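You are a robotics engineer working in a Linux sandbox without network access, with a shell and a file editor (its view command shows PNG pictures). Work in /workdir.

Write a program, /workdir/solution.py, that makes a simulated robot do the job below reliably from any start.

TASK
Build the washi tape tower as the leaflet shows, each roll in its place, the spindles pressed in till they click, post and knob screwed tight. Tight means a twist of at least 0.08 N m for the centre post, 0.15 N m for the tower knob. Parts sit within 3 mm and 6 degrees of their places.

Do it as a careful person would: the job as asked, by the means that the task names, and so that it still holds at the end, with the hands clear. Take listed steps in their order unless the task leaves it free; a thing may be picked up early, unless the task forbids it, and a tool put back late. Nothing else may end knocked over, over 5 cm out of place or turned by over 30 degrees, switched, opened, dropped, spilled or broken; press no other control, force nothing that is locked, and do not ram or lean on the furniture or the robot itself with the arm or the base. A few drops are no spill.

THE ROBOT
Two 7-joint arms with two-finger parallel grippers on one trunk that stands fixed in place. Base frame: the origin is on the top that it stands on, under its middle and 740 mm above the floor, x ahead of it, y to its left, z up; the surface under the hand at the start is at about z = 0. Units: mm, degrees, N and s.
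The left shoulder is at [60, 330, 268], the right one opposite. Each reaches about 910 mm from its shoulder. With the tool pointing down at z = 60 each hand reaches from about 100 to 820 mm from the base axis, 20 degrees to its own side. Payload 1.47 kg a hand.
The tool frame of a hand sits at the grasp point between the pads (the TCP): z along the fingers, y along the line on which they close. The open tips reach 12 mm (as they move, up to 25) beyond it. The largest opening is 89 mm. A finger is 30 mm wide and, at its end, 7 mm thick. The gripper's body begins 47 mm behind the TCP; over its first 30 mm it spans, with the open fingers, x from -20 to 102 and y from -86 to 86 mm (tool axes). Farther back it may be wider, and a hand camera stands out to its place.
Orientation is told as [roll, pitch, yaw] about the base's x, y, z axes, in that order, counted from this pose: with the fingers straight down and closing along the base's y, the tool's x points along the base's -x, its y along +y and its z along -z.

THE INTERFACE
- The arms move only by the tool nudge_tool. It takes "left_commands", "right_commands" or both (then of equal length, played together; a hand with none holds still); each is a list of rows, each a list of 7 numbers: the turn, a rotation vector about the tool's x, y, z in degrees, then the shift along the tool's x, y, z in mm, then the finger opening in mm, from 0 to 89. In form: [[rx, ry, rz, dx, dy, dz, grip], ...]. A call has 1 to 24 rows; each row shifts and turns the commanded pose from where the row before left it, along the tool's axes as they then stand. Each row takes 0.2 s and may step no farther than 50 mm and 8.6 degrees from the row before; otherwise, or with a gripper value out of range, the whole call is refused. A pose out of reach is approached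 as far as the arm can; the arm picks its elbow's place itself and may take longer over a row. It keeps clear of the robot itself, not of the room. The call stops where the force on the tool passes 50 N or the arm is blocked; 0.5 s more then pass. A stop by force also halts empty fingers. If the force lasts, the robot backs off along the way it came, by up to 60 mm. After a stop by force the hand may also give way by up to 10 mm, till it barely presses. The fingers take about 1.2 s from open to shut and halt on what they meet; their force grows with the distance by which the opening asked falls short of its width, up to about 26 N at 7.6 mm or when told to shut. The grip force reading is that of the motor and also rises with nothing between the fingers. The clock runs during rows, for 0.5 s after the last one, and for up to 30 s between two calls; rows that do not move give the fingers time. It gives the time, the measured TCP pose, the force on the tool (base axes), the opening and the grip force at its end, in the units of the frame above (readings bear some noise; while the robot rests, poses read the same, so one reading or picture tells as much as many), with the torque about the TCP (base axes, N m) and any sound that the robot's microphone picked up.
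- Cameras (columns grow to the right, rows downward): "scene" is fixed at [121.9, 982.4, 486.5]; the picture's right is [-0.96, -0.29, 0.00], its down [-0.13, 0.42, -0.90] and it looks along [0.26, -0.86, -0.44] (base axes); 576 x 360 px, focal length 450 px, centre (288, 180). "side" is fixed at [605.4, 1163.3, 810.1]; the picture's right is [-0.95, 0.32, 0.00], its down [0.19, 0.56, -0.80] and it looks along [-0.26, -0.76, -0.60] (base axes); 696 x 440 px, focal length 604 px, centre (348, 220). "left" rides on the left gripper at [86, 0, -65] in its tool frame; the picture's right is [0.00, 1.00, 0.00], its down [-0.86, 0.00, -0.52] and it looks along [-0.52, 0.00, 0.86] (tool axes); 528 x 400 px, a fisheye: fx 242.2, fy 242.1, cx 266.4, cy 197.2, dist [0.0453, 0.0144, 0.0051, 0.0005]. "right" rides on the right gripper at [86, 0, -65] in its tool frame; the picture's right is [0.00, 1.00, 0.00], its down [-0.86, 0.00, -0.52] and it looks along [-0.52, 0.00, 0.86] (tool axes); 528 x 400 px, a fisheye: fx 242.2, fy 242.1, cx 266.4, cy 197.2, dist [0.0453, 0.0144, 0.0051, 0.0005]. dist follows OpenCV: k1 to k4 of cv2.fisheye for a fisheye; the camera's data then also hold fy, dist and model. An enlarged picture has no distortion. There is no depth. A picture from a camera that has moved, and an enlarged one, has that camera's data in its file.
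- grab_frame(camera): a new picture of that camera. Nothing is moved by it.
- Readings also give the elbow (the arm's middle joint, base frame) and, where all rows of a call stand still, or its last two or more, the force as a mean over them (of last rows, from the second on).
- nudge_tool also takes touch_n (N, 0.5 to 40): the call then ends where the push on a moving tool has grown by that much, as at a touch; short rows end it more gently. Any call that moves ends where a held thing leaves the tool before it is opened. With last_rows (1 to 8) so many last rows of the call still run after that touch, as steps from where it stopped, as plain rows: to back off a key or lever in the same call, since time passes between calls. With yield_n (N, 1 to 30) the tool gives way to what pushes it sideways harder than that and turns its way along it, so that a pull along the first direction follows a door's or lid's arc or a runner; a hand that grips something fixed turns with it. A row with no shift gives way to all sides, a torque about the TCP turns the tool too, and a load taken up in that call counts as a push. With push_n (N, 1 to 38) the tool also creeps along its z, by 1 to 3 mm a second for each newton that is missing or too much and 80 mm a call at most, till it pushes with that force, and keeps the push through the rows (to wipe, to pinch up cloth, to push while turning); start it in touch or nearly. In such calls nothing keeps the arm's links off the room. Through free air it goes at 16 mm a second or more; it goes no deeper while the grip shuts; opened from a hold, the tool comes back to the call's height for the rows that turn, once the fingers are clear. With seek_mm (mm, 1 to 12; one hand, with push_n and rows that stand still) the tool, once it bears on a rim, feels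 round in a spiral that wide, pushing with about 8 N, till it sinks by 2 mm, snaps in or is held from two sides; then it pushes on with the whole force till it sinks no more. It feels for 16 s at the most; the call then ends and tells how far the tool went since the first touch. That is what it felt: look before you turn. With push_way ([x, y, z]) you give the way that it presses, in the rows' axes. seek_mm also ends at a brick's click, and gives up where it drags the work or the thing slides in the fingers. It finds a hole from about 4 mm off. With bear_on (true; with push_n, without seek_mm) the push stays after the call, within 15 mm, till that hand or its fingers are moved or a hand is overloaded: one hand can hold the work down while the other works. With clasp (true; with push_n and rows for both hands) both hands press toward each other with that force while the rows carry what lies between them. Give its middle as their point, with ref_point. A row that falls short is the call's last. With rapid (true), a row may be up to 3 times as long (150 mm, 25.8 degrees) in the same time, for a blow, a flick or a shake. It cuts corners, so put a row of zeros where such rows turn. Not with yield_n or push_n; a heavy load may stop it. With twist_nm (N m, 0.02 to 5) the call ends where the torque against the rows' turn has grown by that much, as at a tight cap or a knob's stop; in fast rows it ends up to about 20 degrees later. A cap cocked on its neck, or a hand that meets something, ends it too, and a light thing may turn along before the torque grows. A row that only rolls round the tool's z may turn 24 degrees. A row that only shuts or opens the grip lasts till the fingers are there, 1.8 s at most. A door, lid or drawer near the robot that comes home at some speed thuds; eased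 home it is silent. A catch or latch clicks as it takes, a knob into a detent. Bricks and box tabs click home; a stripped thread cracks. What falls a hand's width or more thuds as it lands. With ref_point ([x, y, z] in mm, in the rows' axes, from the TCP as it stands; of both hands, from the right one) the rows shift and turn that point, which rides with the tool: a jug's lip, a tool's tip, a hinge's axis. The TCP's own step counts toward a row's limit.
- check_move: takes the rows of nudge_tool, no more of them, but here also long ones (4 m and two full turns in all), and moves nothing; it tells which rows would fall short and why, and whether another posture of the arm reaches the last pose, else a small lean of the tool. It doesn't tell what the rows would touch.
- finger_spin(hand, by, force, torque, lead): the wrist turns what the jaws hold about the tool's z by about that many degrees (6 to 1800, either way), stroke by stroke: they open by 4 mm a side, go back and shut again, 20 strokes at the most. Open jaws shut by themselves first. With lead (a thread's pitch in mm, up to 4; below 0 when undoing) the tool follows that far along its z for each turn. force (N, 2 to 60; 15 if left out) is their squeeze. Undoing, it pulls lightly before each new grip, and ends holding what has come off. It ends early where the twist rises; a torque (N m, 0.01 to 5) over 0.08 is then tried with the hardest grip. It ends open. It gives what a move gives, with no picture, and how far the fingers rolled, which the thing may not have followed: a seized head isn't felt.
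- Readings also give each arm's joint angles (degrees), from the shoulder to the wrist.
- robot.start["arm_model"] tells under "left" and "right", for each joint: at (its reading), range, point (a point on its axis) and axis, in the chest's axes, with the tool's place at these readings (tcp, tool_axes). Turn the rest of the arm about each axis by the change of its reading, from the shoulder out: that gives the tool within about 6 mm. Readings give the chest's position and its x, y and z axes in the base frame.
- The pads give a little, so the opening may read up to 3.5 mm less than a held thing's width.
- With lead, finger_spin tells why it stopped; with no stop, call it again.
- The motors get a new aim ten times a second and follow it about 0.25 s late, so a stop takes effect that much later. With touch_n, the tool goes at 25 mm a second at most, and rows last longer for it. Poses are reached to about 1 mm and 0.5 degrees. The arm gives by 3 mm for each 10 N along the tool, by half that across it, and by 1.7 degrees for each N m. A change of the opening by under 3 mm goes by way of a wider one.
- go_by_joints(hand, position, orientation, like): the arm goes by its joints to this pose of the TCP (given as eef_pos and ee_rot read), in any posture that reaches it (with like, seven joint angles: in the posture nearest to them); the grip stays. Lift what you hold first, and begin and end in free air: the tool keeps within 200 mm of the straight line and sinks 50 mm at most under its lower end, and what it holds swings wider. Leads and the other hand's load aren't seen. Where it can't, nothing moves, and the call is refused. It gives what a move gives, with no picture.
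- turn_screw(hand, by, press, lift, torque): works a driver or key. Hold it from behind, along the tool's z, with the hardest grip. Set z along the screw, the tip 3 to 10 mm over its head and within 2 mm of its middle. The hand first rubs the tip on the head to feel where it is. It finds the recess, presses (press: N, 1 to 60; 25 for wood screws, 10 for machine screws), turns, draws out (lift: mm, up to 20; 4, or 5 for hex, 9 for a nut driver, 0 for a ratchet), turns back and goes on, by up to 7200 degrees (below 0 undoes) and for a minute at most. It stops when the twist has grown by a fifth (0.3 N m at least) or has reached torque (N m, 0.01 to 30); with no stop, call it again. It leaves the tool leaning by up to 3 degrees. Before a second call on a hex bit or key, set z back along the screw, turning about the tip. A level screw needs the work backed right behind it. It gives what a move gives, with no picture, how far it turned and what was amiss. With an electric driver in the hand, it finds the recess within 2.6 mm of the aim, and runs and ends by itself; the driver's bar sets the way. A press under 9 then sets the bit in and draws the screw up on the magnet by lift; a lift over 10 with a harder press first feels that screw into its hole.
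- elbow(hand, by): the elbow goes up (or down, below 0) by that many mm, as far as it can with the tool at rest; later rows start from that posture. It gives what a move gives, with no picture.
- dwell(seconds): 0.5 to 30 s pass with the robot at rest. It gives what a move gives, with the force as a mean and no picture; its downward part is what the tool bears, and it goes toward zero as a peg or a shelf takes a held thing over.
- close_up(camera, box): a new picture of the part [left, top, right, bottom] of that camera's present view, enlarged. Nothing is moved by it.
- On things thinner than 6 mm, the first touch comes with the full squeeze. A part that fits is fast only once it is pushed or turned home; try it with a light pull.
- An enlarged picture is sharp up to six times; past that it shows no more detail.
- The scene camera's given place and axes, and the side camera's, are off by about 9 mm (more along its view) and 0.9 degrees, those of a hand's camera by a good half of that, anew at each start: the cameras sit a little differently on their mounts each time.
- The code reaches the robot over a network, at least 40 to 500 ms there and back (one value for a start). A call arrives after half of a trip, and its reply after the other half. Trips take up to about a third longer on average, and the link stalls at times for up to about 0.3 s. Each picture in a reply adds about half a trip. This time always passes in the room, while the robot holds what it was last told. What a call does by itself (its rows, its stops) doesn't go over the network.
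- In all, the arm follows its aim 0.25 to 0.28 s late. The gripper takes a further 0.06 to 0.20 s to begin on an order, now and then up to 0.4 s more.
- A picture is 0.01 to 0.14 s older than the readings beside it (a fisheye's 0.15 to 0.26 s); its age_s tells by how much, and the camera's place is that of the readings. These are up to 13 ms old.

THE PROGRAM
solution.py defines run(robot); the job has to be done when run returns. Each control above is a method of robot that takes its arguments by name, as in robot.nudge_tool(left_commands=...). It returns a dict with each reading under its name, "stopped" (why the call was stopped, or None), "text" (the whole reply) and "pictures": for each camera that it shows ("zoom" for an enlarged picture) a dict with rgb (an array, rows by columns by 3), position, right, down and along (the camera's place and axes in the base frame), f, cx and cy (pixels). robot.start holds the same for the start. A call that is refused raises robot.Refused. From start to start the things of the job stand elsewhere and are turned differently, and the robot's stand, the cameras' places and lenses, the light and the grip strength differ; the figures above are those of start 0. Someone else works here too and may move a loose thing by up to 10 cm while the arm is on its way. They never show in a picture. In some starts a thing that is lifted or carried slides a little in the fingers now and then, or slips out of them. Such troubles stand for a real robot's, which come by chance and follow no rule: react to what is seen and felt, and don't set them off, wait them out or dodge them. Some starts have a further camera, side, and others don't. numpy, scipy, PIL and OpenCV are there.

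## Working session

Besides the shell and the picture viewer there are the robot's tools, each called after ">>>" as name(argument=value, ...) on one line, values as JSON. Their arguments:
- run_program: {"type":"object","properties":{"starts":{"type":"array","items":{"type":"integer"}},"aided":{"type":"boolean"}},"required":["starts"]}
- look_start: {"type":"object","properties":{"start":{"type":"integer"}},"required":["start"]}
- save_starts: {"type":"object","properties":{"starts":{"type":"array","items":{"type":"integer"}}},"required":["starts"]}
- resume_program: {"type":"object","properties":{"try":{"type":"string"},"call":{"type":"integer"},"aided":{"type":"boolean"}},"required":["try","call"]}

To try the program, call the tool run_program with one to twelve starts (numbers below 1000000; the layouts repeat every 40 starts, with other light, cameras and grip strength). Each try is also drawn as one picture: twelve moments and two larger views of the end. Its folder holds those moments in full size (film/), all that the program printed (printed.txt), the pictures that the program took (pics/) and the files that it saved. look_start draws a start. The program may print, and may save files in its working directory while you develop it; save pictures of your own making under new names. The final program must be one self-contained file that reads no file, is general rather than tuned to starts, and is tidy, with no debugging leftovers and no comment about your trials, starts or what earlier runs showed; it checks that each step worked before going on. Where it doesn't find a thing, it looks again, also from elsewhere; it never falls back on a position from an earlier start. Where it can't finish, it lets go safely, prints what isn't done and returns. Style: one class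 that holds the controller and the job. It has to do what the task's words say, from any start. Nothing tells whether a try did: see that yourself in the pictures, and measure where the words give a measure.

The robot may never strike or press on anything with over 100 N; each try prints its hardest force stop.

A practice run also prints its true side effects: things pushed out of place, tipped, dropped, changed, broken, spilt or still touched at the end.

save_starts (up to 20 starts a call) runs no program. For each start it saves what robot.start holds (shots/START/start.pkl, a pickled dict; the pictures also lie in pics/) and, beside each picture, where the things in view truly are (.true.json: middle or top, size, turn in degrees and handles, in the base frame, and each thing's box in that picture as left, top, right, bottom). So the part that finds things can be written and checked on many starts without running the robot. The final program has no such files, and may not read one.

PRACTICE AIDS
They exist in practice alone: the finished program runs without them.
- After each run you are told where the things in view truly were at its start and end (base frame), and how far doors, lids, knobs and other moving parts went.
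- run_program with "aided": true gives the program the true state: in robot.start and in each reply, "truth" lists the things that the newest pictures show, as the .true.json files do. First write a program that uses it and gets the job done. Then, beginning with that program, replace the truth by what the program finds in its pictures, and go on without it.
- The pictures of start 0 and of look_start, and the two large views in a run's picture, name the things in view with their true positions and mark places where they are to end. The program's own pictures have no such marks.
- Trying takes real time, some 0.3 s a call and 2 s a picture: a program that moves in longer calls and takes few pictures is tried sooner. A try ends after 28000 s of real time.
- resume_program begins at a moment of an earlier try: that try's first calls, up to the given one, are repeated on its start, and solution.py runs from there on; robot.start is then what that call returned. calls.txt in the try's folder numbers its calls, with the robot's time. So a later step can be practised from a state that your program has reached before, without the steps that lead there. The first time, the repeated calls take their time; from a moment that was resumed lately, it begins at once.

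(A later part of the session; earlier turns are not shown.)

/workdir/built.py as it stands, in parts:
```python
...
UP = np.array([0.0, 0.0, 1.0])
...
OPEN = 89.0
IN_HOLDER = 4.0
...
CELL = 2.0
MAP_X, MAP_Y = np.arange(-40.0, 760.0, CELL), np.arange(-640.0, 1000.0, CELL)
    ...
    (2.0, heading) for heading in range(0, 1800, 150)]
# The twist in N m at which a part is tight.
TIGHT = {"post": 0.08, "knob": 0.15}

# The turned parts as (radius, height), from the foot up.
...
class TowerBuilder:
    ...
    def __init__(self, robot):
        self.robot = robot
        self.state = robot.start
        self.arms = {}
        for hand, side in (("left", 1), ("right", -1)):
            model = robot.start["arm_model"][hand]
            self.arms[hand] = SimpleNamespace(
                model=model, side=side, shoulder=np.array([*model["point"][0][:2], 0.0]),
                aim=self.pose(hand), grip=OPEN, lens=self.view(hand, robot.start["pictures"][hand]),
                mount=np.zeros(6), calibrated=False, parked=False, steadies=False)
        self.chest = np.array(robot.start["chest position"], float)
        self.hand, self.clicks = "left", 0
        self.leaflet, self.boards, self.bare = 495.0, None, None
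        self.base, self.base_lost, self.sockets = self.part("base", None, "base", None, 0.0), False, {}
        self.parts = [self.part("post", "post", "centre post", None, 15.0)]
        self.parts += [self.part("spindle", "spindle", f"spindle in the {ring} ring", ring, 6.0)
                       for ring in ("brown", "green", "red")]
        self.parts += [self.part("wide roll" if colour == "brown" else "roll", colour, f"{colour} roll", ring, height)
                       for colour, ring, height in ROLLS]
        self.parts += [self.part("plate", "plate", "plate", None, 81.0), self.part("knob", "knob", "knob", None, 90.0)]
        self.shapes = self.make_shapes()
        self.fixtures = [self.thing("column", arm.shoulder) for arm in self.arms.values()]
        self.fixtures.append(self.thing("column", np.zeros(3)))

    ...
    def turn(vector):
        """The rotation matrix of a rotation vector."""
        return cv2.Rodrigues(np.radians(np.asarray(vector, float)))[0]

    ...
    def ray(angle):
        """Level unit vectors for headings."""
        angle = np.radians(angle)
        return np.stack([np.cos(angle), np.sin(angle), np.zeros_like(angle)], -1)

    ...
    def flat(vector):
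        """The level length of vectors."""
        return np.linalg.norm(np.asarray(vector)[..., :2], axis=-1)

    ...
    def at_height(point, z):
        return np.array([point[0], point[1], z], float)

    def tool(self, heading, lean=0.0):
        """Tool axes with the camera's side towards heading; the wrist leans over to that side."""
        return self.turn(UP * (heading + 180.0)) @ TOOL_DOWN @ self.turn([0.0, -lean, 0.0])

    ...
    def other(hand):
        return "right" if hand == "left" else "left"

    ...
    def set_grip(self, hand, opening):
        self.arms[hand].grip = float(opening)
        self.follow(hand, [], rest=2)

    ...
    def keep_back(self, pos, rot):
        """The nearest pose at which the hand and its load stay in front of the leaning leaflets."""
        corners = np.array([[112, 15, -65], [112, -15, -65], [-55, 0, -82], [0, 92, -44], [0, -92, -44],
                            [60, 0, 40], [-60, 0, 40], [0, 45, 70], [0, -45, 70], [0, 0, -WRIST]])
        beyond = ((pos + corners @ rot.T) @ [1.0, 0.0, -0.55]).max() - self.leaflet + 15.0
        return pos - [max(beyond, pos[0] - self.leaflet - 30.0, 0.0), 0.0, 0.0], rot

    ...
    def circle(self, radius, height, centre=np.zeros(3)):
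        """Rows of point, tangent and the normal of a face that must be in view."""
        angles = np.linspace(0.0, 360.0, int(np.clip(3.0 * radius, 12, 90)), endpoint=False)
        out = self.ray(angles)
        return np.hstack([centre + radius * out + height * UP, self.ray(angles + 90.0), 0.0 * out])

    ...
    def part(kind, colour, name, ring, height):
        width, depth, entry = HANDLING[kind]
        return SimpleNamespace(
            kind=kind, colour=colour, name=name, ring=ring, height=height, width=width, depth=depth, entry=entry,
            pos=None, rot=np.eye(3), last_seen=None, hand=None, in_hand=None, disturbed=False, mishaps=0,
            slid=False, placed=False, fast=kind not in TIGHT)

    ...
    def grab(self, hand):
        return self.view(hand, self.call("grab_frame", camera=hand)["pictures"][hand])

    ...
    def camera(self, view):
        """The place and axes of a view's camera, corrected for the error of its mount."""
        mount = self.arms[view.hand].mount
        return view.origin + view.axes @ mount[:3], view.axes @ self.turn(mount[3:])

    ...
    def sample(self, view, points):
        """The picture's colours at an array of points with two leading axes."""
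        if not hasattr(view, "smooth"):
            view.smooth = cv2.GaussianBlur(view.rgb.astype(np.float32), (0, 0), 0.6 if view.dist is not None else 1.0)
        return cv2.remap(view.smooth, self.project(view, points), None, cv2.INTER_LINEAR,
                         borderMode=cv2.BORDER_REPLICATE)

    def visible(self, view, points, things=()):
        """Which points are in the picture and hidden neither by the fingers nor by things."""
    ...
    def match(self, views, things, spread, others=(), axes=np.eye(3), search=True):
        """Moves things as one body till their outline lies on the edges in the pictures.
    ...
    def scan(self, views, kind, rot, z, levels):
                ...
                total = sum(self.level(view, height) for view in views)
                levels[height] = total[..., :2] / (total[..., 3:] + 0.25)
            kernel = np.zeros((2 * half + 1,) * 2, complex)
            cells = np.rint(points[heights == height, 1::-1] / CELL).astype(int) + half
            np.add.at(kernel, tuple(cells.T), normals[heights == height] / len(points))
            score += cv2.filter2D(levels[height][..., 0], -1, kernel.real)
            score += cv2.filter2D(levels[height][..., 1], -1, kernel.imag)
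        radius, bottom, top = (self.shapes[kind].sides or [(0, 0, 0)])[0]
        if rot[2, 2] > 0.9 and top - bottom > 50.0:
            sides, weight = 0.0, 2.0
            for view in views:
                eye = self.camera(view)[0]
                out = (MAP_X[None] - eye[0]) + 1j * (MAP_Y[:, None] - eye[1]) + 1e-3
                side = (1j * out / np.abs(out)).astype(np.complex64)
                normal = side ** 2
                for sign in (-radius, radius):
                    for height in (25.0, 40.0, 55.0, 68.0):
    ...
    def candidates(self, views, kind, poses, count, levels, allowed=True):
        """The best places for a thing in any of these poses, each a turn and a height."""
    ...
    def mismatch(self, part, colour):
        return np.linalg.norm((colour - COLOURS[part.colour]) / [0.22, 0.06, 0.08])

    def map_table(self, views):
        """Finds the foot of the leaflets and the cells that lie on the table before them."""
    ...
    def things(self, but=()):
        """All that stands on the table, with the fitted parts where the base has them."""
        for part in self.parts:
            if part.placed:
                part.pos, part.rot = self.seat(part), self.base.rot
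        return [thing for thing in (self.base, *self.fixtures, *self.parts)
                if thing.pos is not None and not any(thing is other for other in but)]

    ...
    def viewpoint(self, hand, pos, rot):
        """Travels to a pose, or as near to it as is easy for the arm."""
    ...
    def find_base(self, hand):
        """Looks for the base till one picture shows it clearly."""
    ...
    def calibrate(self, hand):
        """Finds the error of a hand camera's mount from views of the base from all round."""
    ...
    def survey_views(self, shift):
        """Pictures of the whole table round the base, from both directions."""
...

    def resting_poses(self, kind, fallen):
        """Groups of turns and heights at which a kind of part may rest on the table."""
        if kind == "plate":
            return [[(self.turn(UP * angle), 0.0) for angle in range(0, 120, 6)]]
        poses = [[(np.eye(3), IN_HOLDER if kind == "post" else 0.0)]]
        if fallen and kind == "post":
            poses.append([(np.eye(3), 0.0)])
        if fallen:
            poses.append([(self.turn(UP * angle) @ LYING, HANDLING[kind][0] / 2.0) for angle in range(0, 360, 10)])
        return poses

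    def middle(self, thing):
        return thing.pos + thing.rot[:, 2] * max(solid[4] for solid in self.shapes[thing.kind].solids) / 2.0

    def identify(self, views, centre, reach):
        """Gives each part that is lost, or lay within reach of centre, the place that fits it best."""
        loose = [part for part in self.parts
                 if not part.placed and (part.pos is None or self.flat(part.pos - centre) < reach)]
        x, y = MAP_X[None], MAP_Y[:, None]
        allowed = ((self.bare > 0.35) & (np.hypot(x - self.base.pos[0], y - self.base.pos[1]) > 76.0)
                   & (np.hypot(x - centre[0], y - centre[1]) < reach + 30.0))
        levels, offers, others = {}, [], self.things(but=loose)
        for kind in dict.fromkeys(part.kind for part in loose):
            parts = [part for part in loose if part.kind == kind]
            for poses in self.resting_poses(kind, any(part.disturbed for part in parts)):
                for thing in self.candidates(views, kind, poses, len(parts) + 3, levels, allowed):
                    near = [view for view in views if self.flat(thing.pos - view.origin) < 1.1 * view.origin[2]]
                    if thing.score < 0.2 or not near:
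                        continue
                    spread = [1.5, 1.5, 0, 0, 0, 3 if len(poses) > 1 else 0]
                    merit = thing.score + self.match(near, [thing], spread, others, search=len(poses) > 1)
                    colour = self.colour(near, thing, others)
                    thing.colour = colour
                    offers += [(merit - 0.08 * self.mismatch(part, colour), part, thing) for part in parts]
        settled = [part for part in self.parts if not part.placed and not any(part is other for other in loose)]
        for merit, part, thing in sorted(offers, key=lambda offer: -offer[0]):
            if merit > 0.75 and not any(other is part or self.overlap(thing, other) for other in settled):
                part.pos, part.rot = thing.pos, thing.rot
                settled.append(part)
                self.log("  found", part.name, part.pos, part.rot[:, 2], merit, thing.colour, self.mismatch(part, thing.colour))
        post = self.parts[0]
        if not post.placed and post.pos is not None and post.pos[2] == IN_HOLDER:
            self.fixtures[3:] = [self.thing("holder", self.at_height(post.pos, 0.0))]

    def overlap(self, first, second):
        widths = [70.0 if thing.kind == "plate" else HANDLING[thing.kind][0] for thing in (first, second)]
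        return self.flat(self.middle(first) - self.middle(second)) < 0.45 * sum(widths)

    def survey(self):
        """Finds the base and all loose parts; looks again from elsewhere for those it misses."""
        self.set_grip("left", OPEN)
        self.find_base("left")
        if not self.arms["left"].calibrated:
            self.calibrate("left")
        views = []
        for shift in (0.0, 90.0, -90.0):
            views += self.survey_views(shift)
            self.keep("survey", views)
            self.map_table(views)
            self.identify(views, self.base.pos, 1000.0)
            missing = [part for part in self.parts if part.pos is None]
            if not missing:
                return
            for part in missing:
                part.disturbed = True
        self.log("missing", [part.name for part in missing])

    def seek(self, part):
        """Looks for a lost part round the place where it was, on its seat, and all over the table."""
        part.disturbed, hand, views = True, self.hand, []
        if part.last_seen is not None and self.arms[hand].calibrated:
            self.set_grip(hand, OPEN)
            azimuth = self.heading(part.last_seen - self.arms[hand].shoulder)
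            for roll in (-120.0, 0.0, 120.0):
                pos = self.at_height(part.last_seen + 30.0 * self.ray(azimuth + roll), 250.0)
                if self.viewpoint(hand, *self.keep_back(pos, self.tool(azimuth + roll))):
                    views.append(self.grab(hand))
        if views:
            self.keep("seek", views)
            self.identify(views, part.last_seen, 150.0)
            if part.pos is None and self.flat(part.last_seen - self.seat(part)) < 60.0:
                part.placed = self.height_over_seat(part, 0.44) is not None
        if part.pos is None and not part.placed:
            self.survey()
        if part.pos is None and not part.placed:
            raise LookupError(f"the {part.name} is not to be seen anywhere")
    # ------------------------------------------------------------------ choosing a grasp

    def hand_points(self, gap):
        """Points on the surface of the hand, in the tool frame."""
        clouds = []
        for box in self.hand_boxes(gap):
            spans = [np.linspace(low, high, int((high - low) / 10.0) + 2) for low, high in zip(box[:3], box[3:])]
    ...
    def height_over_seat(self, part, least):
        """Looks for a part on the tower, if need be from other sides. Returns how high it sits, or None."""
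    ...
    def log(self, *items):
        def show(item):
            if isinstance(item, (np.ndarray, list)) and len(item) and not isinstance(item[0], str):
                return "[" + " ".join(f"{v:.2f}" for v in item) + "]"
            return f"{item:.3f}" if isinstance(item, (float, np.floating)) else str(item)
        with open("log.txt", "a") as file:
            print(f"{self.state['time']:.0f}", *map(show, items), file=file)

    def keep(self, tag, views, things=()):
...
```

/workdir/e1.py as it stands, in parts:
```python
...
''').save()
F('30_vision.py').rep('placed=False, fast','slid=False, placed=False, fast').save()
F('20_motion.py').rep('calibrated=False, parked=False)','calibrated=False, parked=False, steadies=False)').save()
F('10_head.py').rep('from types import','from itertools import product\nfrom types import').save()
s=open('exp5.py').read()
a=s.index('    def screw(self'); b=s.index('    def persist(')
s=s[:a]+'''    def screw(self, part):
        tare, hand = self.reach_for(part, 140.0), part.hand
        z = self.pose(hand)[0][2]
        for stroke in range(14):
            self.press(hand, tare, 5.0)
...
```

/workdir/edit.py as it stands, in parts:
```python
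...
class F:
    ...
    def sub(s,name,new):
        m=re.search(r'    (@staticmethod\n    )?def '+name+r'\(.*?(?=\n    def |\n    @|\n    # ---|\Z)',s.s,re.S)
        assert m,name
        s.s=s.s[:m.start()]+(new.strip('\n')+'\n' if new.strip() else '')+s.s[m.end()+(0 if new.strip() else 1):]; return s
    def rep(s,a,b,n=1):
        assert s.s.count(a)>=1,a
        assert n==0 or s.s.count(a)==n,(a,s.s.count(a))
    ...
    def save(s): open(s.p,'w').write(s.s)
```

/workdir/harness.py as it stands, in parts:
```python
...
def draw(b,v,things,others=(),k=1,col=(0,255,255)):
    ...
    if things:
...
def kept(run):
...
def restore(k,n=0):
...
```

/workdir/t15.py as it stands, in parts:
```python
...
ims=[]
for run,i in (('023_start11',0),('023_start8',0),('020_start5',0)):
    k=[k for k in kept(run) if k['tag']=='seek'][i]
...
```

View /workdir/v/a.png

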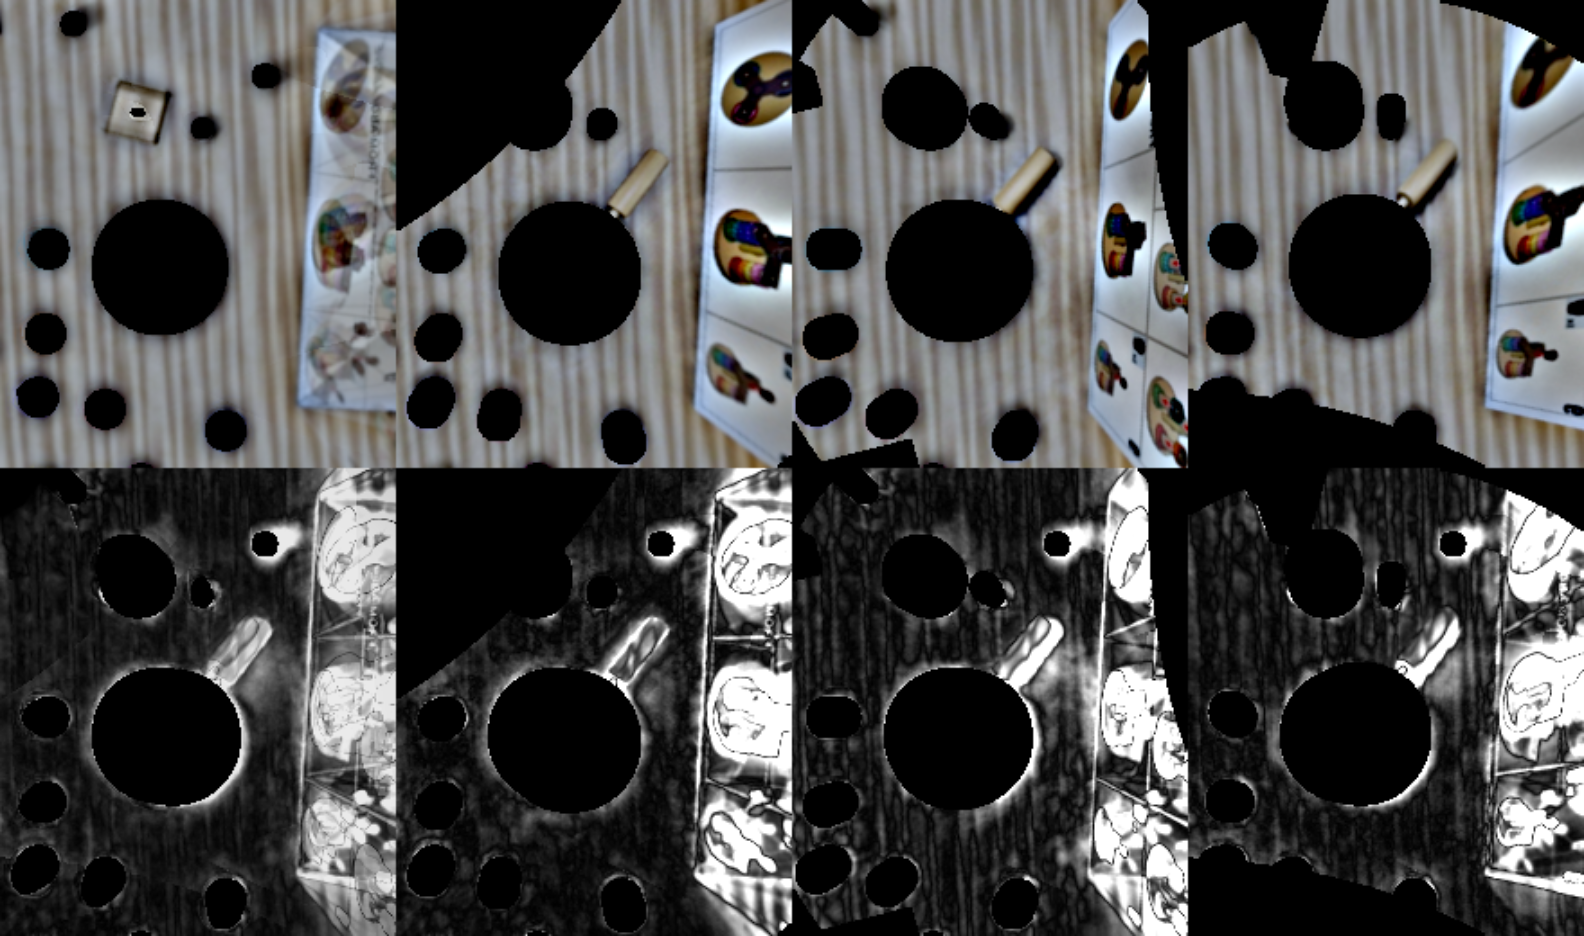

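```bash
cd /workdir && cp -r parts parts_v5 && cat > e2.py <<'E'
from edit import F
h=F('10_head.py')
h.rep('''# The twist in N m at which a part is tight.
TIGHT = {"post": 0.08, "knob": 0.15}
''','''# For the screwed parts: the twist in N m that they are turned to, the least that is taken for
# tight if the fingers slip before that, and the degrees of thread that run freely.
THREADS = {"post": (0.14, 0.10, 1400.0), "knob": (0.20, 0.18, 2100.0)}
# How a fallen part may lie: its tilt, the height of what it lies on, and whether it leans on something.
FALLS = [(0, 0, False), (90, 0, False), (0, 15, False), (90, 15, False),
         (8, 0, True), (28, 0, True), (78, 0, True), (102, 0, True)]
''')
h.rep(", parked=False, steadies=False)",", parked=False)")
h.rep("self.leaflet, self.boards, self.bare = 495.0, None, None","self.leaflet, self.boards, self.bare, self.first_look = 495.0, None, None, None")
h.save()
v=F('30_vision.py')
v.rep("pos=None, rot=np.eye(3), last_seen=None, hand=None, in_hand=None, disturbed=False, mishaps=0,\n            slid=False, placed=False, fast=kind not in TIGHT)",
      "pos=None, rot=np.eye(3), last_seen=None, hand=None, in_hand=None, mishaps=0, slid=False,\n            placed=False, wound=0.0, fast=kind not in THREADS)")
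v.save()
s=F('40_scan.py')
s.rep('''        if rot[2, 2] > 0.9 and top - bottom > 50.0:''','''        if top - bottom > 50.0:''')
s.s=s.s.rstrip('\n')+'''

    def tones(self, view, points, things):
        """For a grid of points, the logarithms of their colours against the wood round them, and weights."""
        eye = self.camera(view)[0]
        weight = np.clip(1.0 - (self.flat(points - eye) / (1.3 * eye[2])) ** 2, 0.0, 1.0)
        weight[weight > 0] *= self.visible(view, points[weight > 0], things)
        weight = cv2.erode(weight * (MAP_X < self.boards[:, None] - 4.0), np.ones((3, 3)))[..., None]
        tones, plain = np.log(self.sample(view, points) + 10.0), weight > 0
        for _ in range(2):
            sums = cv2.blur(np.dstack([tones * plain, plain]), (41, 41))
            local = tones - sums[..., :3] / (sums[..., 3:] + 1e-6)
            plain = plain & (np.linalg.norm(local, axis=2, keepdims=True) < 0.25)
        return local, weight

    def mark_changes(self, views, things):
        """Notes with each view where the table and the base look neither bare nor as they first did."""
        old_views, old_things = self.first_look
        grid = np.dstack([*np.meshgrid(MAP_X, MAP_Y), np.zeros(self.bare.shape)])
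        on_base = self.flat(grid - self.base.pos) < 74.0
        grid[on_base, 2] = 15.0
        old_grid = grid.copy()
        old_grid[on_base] = old_things[0].pos + (grid[on_base] - self.base.pos) @ self.base.rot @ old_things[0].rot.T
        weights, sums, squares = 1e-6, 0.0, 0.0
        for view in old_views:
            tones, weight = self.tones(view, old_grid, old_things)
            weights, sums, squares = weights + weight, sums + weight * tones, squares + weight * tones ** 2
        usual = sums / weights
        scatter = np.sqrt(np.maximum(squares / weights - usual ** 2, 0.0).sum(2))
        for view in views:
            tones, weight = self.tones(view, grid, things)
            change = np.minimum(np.linalg.norm(tones - usual, axis=2) - scatter, np.linalg.norm(tones, axis=2))
            view.change = np.dstack([np.clip(change / 0.15 - 0.2, 0.0, 1.0), np.ones_like(change)]) * weight

    def change_at(self, views, points):
        """How new, from 0 to 1, the views look at these points."""
        total = 0.0
        for view in views:
            eye = self.camera(view)[0]
            slant = (points - eye)[..., :2] / (eye[2] - points[..., 2:])
            on_base = self.flat(eye[:2] + slant * (eye[2] - 15.0) - self.base.pos[:2]) < 74.0
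            cells = (eye[:2] + slant * (eye[2] - 15.0 * on_base[..., None]) - [MAP_X[0], MAP_Y[0]]) / CELL
            cells = np.clip(np.rint(cells).astype(int), 0, [len(MAP_X) - 1, len(MAP_Y) - 1])
            total = total + view.change[cells[..., 1], cells[..., 0]]
        return total[..., 0] / (total[..., 1] + 0.15)

    def covering(self, views, kind, centre, tilt, floor):
        """The pose near centre, with this tilt and over this floor, in which a part covers most of a change."""
        shape, options = self.shapes[kind], []
        edges = shape.edges[:, :3]
        body = np.vstack([shape.skin[::len(shape.skin) // 24 + 1], edges[::len(edges) // 24 + 1]])
        shifts = np.array(list(product(range(-24, 25, 3), range(-24, 25, 3), [0])))
        for heading in range(0, 360 if tilt or kind == "plate" else 1, 10):
            rot = self.turn(UP * heading) @ self.turn([0.0, tilt, 0.0])
            places = shifts + self.at_height(centre - rot @ body.mean(0), floor - (edges @ rot[2]).min())
            scores = self.change_at(views, places[:, None] + body @ rot.T).mean(1)
            options.append((scores.max(), self.thing(kind, places[scores.argmax()], rot)))
        return max(options, key=lambda option: option[0])[1]
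'''
s.save()
u=F('50_survey.py')
u.sub('resting_poses','')
u.sub('identify','''
    def identify(self, views, centre, reach):
        """Gives each part that is lost, or stood within reach of centre, the upright place that fits it best."""
        loose = [part for part in self.parts if not part.placed and not part.hand
                 and (part.pos is None or self.flat(part.pos - centre) < reach)]
        x, y = MAP_X[None], MAP_Y[:, None]
        allowed = ((self.bare > 0.35) & (np.hypot(x - self.base.pos[0], y - self.base.pos[1]) > 76.0)
                   & (np.hypot(x - centre[0], y - centre[1]) < reach + 30.0))
        levels, offers, others = {}, [], self.things(but=loose)
        for kind in dict.fromkeys(part.kind for part in loose):
            parts = [part for part in loose if part.kind == kind]
            poses = [(self.turn(UP * angle), IN_HOLDER * (kind == "post"))
                     for angle in range(0, 120 if kind == "plate" else 1, 6)]
            for thing in self.candidates(views, kind, poses, len(parts) + 3, levels, allowed):
                near = self.near(views, thing.pos)
                if thing.score < 0.2 or not near:
                    continue
                spread = [1.5, 1.5, 0, 0, 0, 3 * (kind == "plate")]
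                merit = thing.score + self.match(near, [thing], spread, others, search=kind == "plate")
                colour = thing.colour = self.colour(near, thing, others)
                for part in parts:
                    stayed = part.pos is not None and self.flat(part.pos - thing.pos) < 8.0
                    offers.append((merit - 0.08 * self.mismatch(part, colour) + 0.05 * stayed, part, thing))
        for part in loose:
            self.lose(part)
        for merit, part, thing in sorted(offers, key=lambda offer: -offer[0]):
            taken = any(other.pos is not None and not other.placed and self.overlap(thing, other) for other in self.parts)
            if merit > 0.75 and part.pos is None and not taken:
                part.pos, part.rot = thing.pos, thing.rot
                self.log("  found", part.name, part.pos, part.rot[:, 2], merit, thing.colour, self.mismatch(part, thing.colour))

    @staticmethod
    def lose(part):
        if part.pos is not None:
            part.last_seen, part.pos = part.pos, None

    def near(self, views, point):
        return [view for view in views if self.flat(point - view.origin) < 1.1 * view.origin[2]]

    def find_fallen(self, part, views):
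        """Looks for a part, however it lies, where the table or the base has changed."""
        others, options = self.things(but=[part]), []
        self.mark_changes(views, others)
        grid = np.dstack([*np.meshgrid(MAP_X, MAP_Y), np.full(self.bare.shape, 15.0)])
        changes = cv2.GaussianBlur(self.change_at(views, grid), (0, 0), 6.0) * (self.bare > 0.3)
        for _ in range(3):
            row, column = np.unravel_index(changes.argmax(), changes.shape)
            near = self.near(views, grid[row, column])
            if changes[row, column] < 0.12 or not near:
                break
            self.log("  change", grid[row, column], changes[row, column])
            cv2.circle(changes, (int(column), int(row)), 20, 0.0, -1)
            for tilt, floor, leans in FALLS:
                thing = self.covering(near, part.kind, grid[row, column], tilt, floor)
                turned = self.thing(part.kind, 2.0 * self.middle(thing) - thing.pos, thing.rot @ np.diag([-1, 1, -1]))
                for thing in [thing] + [turned] * (tilt > 45 and "roll" not in part.kind):
                    spread = [3, 3, 2 * leans, 4 * leans, 4 * leans, 3]
                    quality = max(self.match(near, [thing], spread, others) for _ in range(2))
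                    change = self.change_at(near, thing.pos + self.shapes[part.kind].skin @ thing.rot.T).mean()
                    odd = self.mismatch(part, self.colour(near, thing, others)) if "roll" in part.kind else 0.0
                    options.append((quality + 0.5 * change - 0.03 * odd - 0.05 * leans, thing, quality, change, odd, tilt, floor))
        options.sort(key=lambda option: -option[0])
        for merit, thing, *rest in options[:4]: self.log("  fallen?", part.name, merit, self.middle(thing), thing.rot[:, 2], rest)
        if options and options[0][0] > 0.7:
            part.pos, part.rot = options[0][1].pos, options[0][1].rot
''')
u.sub('survey','''
    def survey(self):
        """Finds the base and all loose parts; looks again from elsewhere for those it misses."""
        self.set_grip("left", OPEN)
        self.find_base("left")
        if not self.arms["left"].calibrated:
            self.calibrate("left")
        views = []
        for shift in (0.0, 90.0, -90.0):
            views += self.survey_views(shift)
            self.keep("survey", views)
            if self.first_look:
                self.find_again(views, self.base.pos, 1000.0)
            else:
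                self.map_table(views)
                self.identify(views, self.base.pos, 1000.0)
            if all(part.pos is not None for part in self.parts):
                break
        if not self.first_look:
            self.first_look = views, [self.thing(thing.kind, thing.pos, thing.rot) for thing in self.things()]
            if self.parts[0].pos is not None:
                self.fixtures.append(self.thing("holder", self.at_height(self.parts[0].pos, 0.0)))

    def find_again(self, views, centre, reach):
        """Finds the parts round centre anew, upright or fallen."""
        lost = [part for part in self.parts if part.pos is None]
        self.identify(views, centre, reach)
        for part in self.parts:
            if part.pos is None or any(part is other for other in lost):
                self.find_fallen(part, views)
''')
u.sub('seek','''
    def seek(self, part):
        """Looks for a lost part round the place where it was, on its seat, and all over the table."""
        hand, views, centre = self.hand, [], part.last_seen
        if centre is not None and self.arms[hand].calibrated:
            self.set_grip(hand, OPEN)
            azimuth = self.heading(centre - self.arms[hand].shoulder)
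            for roll in (-120.0, 0.0, 120.0):
                pos = self.at_height(centre + 30.0 * self.ray(azimuth + roll), 250.0)
                if self.viewpoint(hand, *self.keep_back(pos, self.tool(azimuth + roll))):
                    views.append(self.grab(hand))
        if views:
            if self.flat(centre - self.base.pos) < 150.0:
                height = self.height_over_seat(part, 0.44, 1)
                part.placed = height is not None
            self.keep("seek", views)
            if not part.placed:
                self.find_again(views, centre, 150.0)
        if part.pos is None and not part.placed:
            self.survey()
        if part.pos is None and not part.placed:
            part.placed = self.height_over_seat(part, 0.40) is not None
        if part.pos is None and not part.placed:
            raise LookupError(f"the {part.name} is not to be seen anywhere")
''')
u.save()
E
PYTHONPATH=. python3 e2.py && cat > t16.py <<'E'
from harness import *
from built import *
ims=[]
for run,pi in (('023_start11',0),('023_start8',0),('020_start5',1)):
    K=kept(run); k=[k for k in K if k['tag']=='seek'][0]
    b=restore(k); views=k['views']; part=b.parts[pi]
    del b.log; b.log=lambda *a: print(*[np.round(x,2) if not isinstance(x,str) else x for x in a])
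    old=[kk for kk in K if kk['tag']=='survey'][0]['views']
    b.map_table(old)
    bo=restore([kk for kk in K if kk['tag']=='pick'][0]); b.first_look=old,bo.things()
    t=time.time(); b.find_fallen(part,views); print(run,time.time()-t)
    row=[draw(b,v,[part] if part.pos is not None else [],b.things(but=[part])) for v in views]
    grid=np.dstack([*np.meshgrid(MAP_X, MAP_Y), np.full(b.bare.shape, 15.0)])
    c=b.change_at(views,grid); r=int((part.last_seen[1]-MAP_Y[0])/2)
    row.append(cv2.cvtColor((c[r-200:r+200]*255).astype(np.uint8),cv2.COLOR_GRAY2BGR))
    ims.append(np.hstack(row))
cv2.imwrite('v/a.png',np.vstack(ims))
E
python3 t16.py
```

```text
023_start11 post 16.771990060806274
   1.11 0.34 0.76 0.78 0 [ 439.8 -224.     5.6] [-0.91 -0.42 -0.01] [-0.49  0.07  0.28]
   0.95 0.20 0.68 0.76 0 [ 440.2 -226.1    3.3] [-0.94 -0.34  0.07] [-0.42  0.05  0.28]
   0.90 0.25 0.65 0.65 0 [ 455.9 -216.5    5.7] [ 0.91  0.41 -0.03] [-0.59  0.09  0.34]
   0.89 0.21 0.64 0.68 0 [ 298.5 -248.9    4.2] [ 0.8  -0.6   0.04] [-0.51  0.03 -0.12]
   0.82 0.18 0.57 0.65 15 [ 441.7 -218.3   13.9] [-0.94 -0.34 -0.03] [-0.37  0.05  0.24]
   0.76 0.19 0.57 0.57 15 [ 460.5 -213.4   16.1] [ 0.98  0.18 -0.05] [-0.54  0.04  0.41]
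023_start11 spindle 57.26007032394409
   0.94 0.33 0.60 0.61 0 [ 466.4 -245.1   10.3] [-0.49  0.86 -0.11] [-0.1   0.01 -0.01]
   0.91 0.29 0.56 0.62 15 [ 464.8 -239.3   20.6] [-0.44  0.89 -0.13] [-0.15 -0.03  0.01]
023_start11 knob 77.2060797214508
   0.94 0.36 0.54 0.58 15 [ 447.  -212.4   24.5] [ 0.54 -0.83  0.1 ] [-0.14 -0.02 -0.01]
   0.94 0.34 0.53 0.59 15 [ 448.9 -207.9   20.6] [-0.42  0.9  -0.13] [-0.25  0.05  0.01]
023_start11 roll 104.14750528335571
   1.16 0.49 0.62 0.67 0 [ 447.3 -218.    19.2] [-0.4   0.9  -0.17] [-0.37  0.06  0.12]
   1.15 0.47 0.49 0.67 0 [ 441.3 -207.    29. ] [ 0.41 -0.9   0.16] [-0.33  0.05  0.08]
023_start11 wide roll 131.44312953948975
   1.05 0.39 0.62 0.66 0 [ 446.  -232.2   15.1] [-0.41  0.9  -0.16] [-0.44  0.06  0.41]
   0.95 0.36 0.54 0.58 0 [ 305.4 -301.6   17.2] [-1.    0.08 -0.03] [-0.41  0.05 -0.04]
023_start8 post 16.268908500671387
   0.95 0.23 0.70 0.72 15 [319.1 -84.1  21.4] [ 0.49 -0.87 -0.02] [9. 9. 9.]
   0.75 0.19 0.59 0.57 0 [307.  -59.    7.6] [-0.63  0.77  0.03] [-0.29  0.01  0.22]
   0.66 0.20 0.45 0.45 15 [327.  -33.8  15.5] [-0.89 -0.45 -0.05] [0.18 0.01 0.02]
   0.66 0.21 0.57 0.44 0 [314.2 -67.3  11.2] [-0.51  0.86  0.06] [-0.35  0.02  0.19]
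   0.64 0.19 0.47 0.45 15 [294.9 149.8  19.1] [-0.18  0.98 -0.02] [-0.09  0.03  0.04]
   0.62 0.20 0.46 0.42 15 [281.5 -80.9  13.5] [ 0.93  0.36 -0.1 ] [-0.03  0.04  0.04]
023_start8 spindle 53.992796182632446
   0.91 0.35 0.53 0.56 0 [339.8 -56.5  10.8] [-0.82 -0.57  0.02] [-0.16  0.03  0.  ]
   0.88 0.38 0.47 0.50 0 [278.  -87.   18.2] [0.86 0.51 0.  ] [-0.04  0.03  0.02]
023_start8 knob 72.15107750892639
   0.99 0.41 0.58 0.59 0 [305.2 -66.8  12.2] [ 0.86  0.51 -0.06] [9. 9. 9.]
   0.93 0.34 0.58 0.60 0 [323.6 -84.4  12.7] [-0.86 -0.49 -0.12] [-0.01 -0.    0.09]
023_start8 roll 99.64231729507446
   1.18 0.53 0.56 0.65 0 [316.1 -80.6  10.2] [ 0.86  0.51 -0.1 ] [-0.6   0.13  0.59]
   1.17 0.55 0.63 0.63 0 [321.8 -86.   20.6] [-0.88 -0.47 -0.07] [-0.47  0.01  0.26]
023_start8 wide roll 126.49594449996948
   1.07 0.45 0.64 0.62 0 [331.5 -65.4  12.4] [-0.86 -0.48 -0.16] [-0.1  -0.23  0.02]
   1.02 0.42 0.60 0.60 0 [337.  -77.6  11.2] [-0.88 -0.47 -0.07] [-0.13  0.01  0.24]
020_start5 spindle 37.20268940925598
   1.01 0.30 0.59 0.70 0 [379.7 209.5   2.1] [-0.88 -0.46 -0.06] [9. 9. 9.]
   0.96 0.29 0.57 0.67 0 [392.2 217.7   6.7] [ 0.86  0.5  -0.05] [-0.23 -0.06  0.08]
   0.90 0.29 0.56 0.61 0 [360.8 217.1   9.6] [-0.14 -0.99 -0.03] [9. 9. 9.]
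   0.88 0.29 0.57 0.59 0 [426.4 235.8  10.7] [ 1.   -0.01 -0.07] [9. 9. 9.]
   0.87 0.29 0.58 0.58 0 [421.1 241.   12.3] [ 0.86 -0.5  -0.04] [9. 9. 9.]
   0.82 0.26 0.48 0.56 15 [425.6 238.2  15.6] [ 0.97 -0.17 -0.15] [9. 9. 9.]
020_start5 post 51.394198179244995
   0.92 0.19 0.75 0.73 0 [415.5 217.3   8.8] [-0.77  0.64  0.03] [0.06 0.   0.01]
   0.91 0.19 0.72 0.72 0 [398.  269.    9.3] [-0.19 -0.98  0.02] [-0.04  0.07  0.05]
020_start5 knob 71.76048684120178
   0.83 0.36 0.47 0.47 0 [535.3  64.7  11.6] [ 1.    0.08 -0.04] [ 0.19 -0.13 -0.26]
   0.82 0.37 0.42 0.45 0 [465.  149.1  10. ] [-0.78 -0.6   0.19] [0.06 0.03 0.08]
020_start5 roll 101.58456754684448
   1.02 0.43 0.59 0.60 15 [537.2 213.1  34.5] [ 1. -0.  0.] [-0.07 -0.09 -0.13]
   1.01 0.42 0.55 0.58 0 [538.  198.9  29.5] [ 0.99  0.12 -0.02] [-0.08 -0.09 -0.12]
020_start5 wide roll 134.64919924736023
   0.93 0.40 0.50 0.53 0 [456.9 155.9  22.6] [0.76 0.64 0.11] [-0.48  0.05  0.07]
   0.92 0.37 0.55 0.55 15 [529.8 209.5  40.5] [ 1.    0.03 -0.02] [-0.16  0.01 -0.07]Traceback (most recent call last):
  File "/workdir/e2.py", line 12, in <module>
    h.rep(", parked=False, steadies=False)",", parked=False)")
    ~~~~~^^^^^^^^^^^^^^^^^^^^^^^^^^^^^^^^^^^^^^^^^^^^^^^^^^^^^
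  File "/workdir/edit.py", line 9, in rep
    assert s.s.count(a)>=1,a
           ^^^^^^^^^^^^^^^
AssertionError: , parked=False, steadies=False)
```

View /workdir/v/a.png

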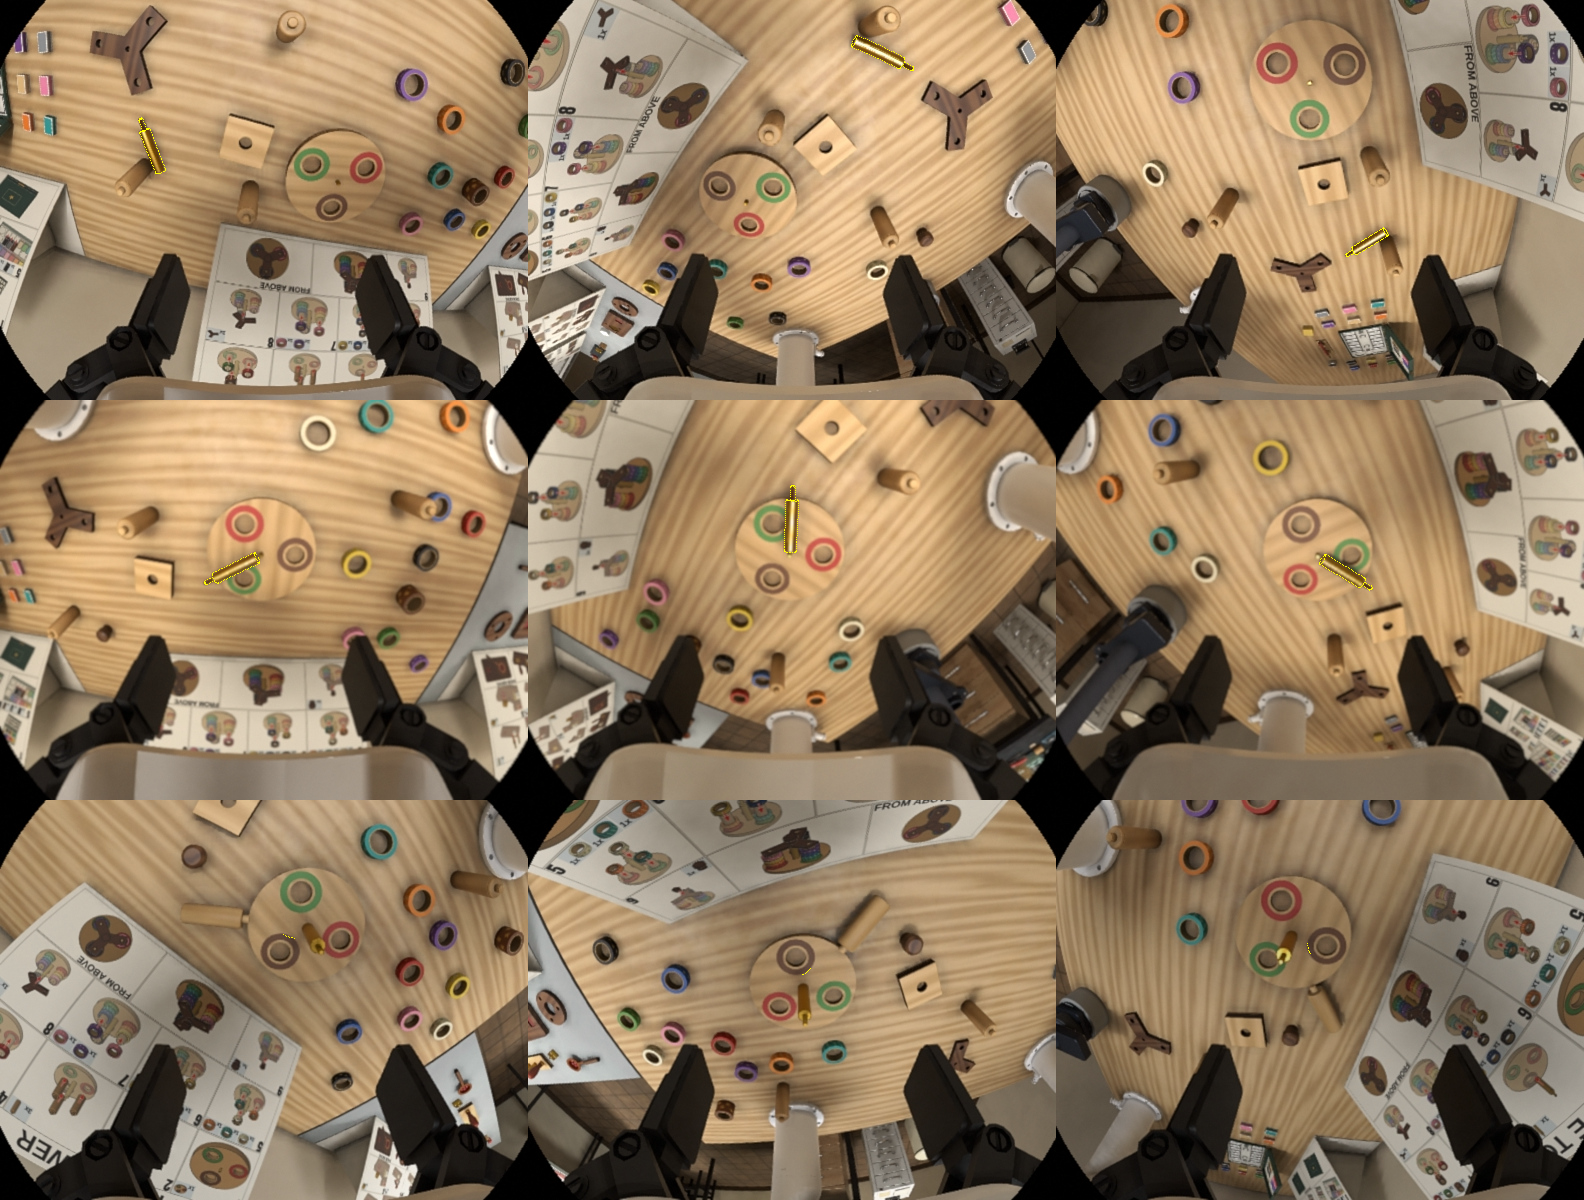

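```bash
cd /workdir && python3 - <<'E'
s=open('e2.py').read()
s=s.replace('''h.rep(", parked=False, steadies=False)",", parked=False)")\n''','')
s=s.replace('''h.rep("self.leaflet, self.boards, self.bare = 495.0, None, None","self.leaflet, self.boards, self.bare, self.first_look = 495.0, None, None, None")
h.save()''','''h.save()
m=F('20_motion.py')
m.rep(", parked=False, steadies=False)",", parked=False)")
m.rep("self.leaflet, self.boards, self.bare = 495.0, None, None","self.leaflet, self.boards, self.bare, self.first_look = 495.0, None, None, None")
m.save()''')
s=s.replace('''            scores = self.change_at(views, places[:, None] + body @ rot.T).mean(1)
''','''            points = places[:, None] + body @ rot.T
            buried = (self.flat(points - self.base.pos) < 71.0) & (points[..., 2] < 11.0)
            scores = self.change_at(views, points).mean(1) - 3.0 * buried.mean(1)
''')
s=s.replace("        return max(options, key=lambda option: option[0])[1]\n","        return max(options, key=lambda option: option[0])\n")
s=s.replace('''                thing = self.covering(near, part.kind, grid[row, column], tilt, floor)
''','''                cover, thing = self.covering(near, part.kind, grid[row, column], tilt, floor)
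                if cover < 0.2:
                    continue
''')
open('e2.py','w').write(s)
E
grep -n "steadies" parts/*.py | head -3; PYTHONPATH=. python3 e2.py; cat > t16.py <<'E'
from harness import *
from built import *
ims=[]
for run,pi in (('023_start11',0),('023_start8',0),('020_start5',1)):
    K=kept(run); k=[k for k in K if k['tag']=='seek'][0]
    b=restore(k); views=k['views']; part=b.parts[pi]
    del b.log; b.log=lambda *a: print(*[np.round(x,2) if not isinstance(x,str) else x for x in a])
    old=[kk for kk in K if kk['tag']=='survey'][0]['views']
    b.map_table(old)
    bo=restore([kk for kk in K if kk['tag']=='pick'][0]); b.first_look=old,bo.things()
    t=time.time(); b.find_fallen(part,views); print(run,time.time()-t)
    row=[draw(b,v,[part] if part.pos is not None else [],b.things(but=[part])) for v in views]
    grid=np.dstack([*np.meshgrid(MAP_X, MAP_Y), np.full(b.bare.shape, 15.0)])
    c=b.change_at(views,grid); r=int((part.last_seen[1]-MAP_Y[0])/2)
    row.append(cv2.cvtColor((c[r-200:r+200]*255).astype(np.uint8),cv2.COLOR_GRAY2BGR))
    ims.append(np.hstack(row))
cv2.imwrite('v/a.png',np.vstack(ims))
E
grep -c find_fallen parts/50_survey.py && timeout 200 python3 t16.py
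```

```text
parts/20_motion.py:15:                mount=np.zeros(6), calibrated=False, parked=False, steadies=False)
parts/70_job.py:383:        self.arms[hand].parked = self.arms[hand].steadies = True
parts/70_job.py:388:            if arm.steadies:
2
  change [ 444. -216.   15.] 0.63
  change [ 366. -404.   15.] 0.35
  change [ 408. -234.   15.] 0.33
  fallen? centre post 1.21 [ 439.72 -223.14    7.85] [-0.91 -0.42  0.  ] [ 0.76  0.89  0.   90.    0.  ]
  fallen? centre post 1.21 [ 439.73 -223.16    7.85] [-0.91 -0.42  0.  ] [ 0.76  0.89  0.   90.    0.  ]
  fallen? centre post 1.19 [ 439.84 -224.1     5.36] [-0.91 -0.42 -0.01] [ 0.78  0.92  0.   78.    0.  ]
  fallen? centre post 1.18 [ 439.77 -223.73    6.35] [-0.9  -0.43 -0.06] [  0.78   0.89   0.   102.     0.  ]
023_start11 37.56934905052185
  change [318. -78.  15.] 0.62
  change [ 336. -114.   15.] 0.39
  change [528. 166.  15.] 0.36
  fallen? centre post 1.15 [318.88 -83.84  22.85] [ 0.49 -0.87  0.  ] [ 0.7  0.9  0.  90.  15. ]
  fallen? centre post 1.15 [318.91 -83.87  22.85] [ 0.49 -0.87  0.  ] [ 0.7  0.9  0.  90.  15. ]
  fallen? centre post 1.11 [320.54 -84.59  17.51] [ 0.49 -0.87 -0.02] [  0.69   0.92   0.   102.     0.  ]
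  fallen? centre post 1.05 [319.04 -83.94  22.85] [-0.51  0.86 -0.  ] [ 0.62  0.87  0.   90.   15.  ]
023_start8 33.8842933177948
  change [454. 172.  15.] 0.56
  change [480. 140.  15.] 0.49
  change [678. 422.  15.] 0.42
  fallen? spindle in the brown ring 0.82 [458.15 145.82  13.  ] [-0.63  0.78  0.  ] [ 0.56  0.51  0.   90.    0.  ]
  fallen? spindle in the brown ring 0.81 [457.95 145.86  13.  ] [-0.62  0.79  0.  ] [ 0.56  0.51  0.   90.    0.  ]
  fallen? spindle in the brown ring 0.81 [463.05 148.89   5.74] [-0.62  0.78 -0.02] [ 0.55  0.61  0.   78.    0.  ]
  fallen? spindle in the brown ring 0.77 [460.29 147.04   9.78] [-0.52  0.85 -0.07] [ 0.53  0.58  0.   78.    0.  ]
020_start5 39.43271541595459
```

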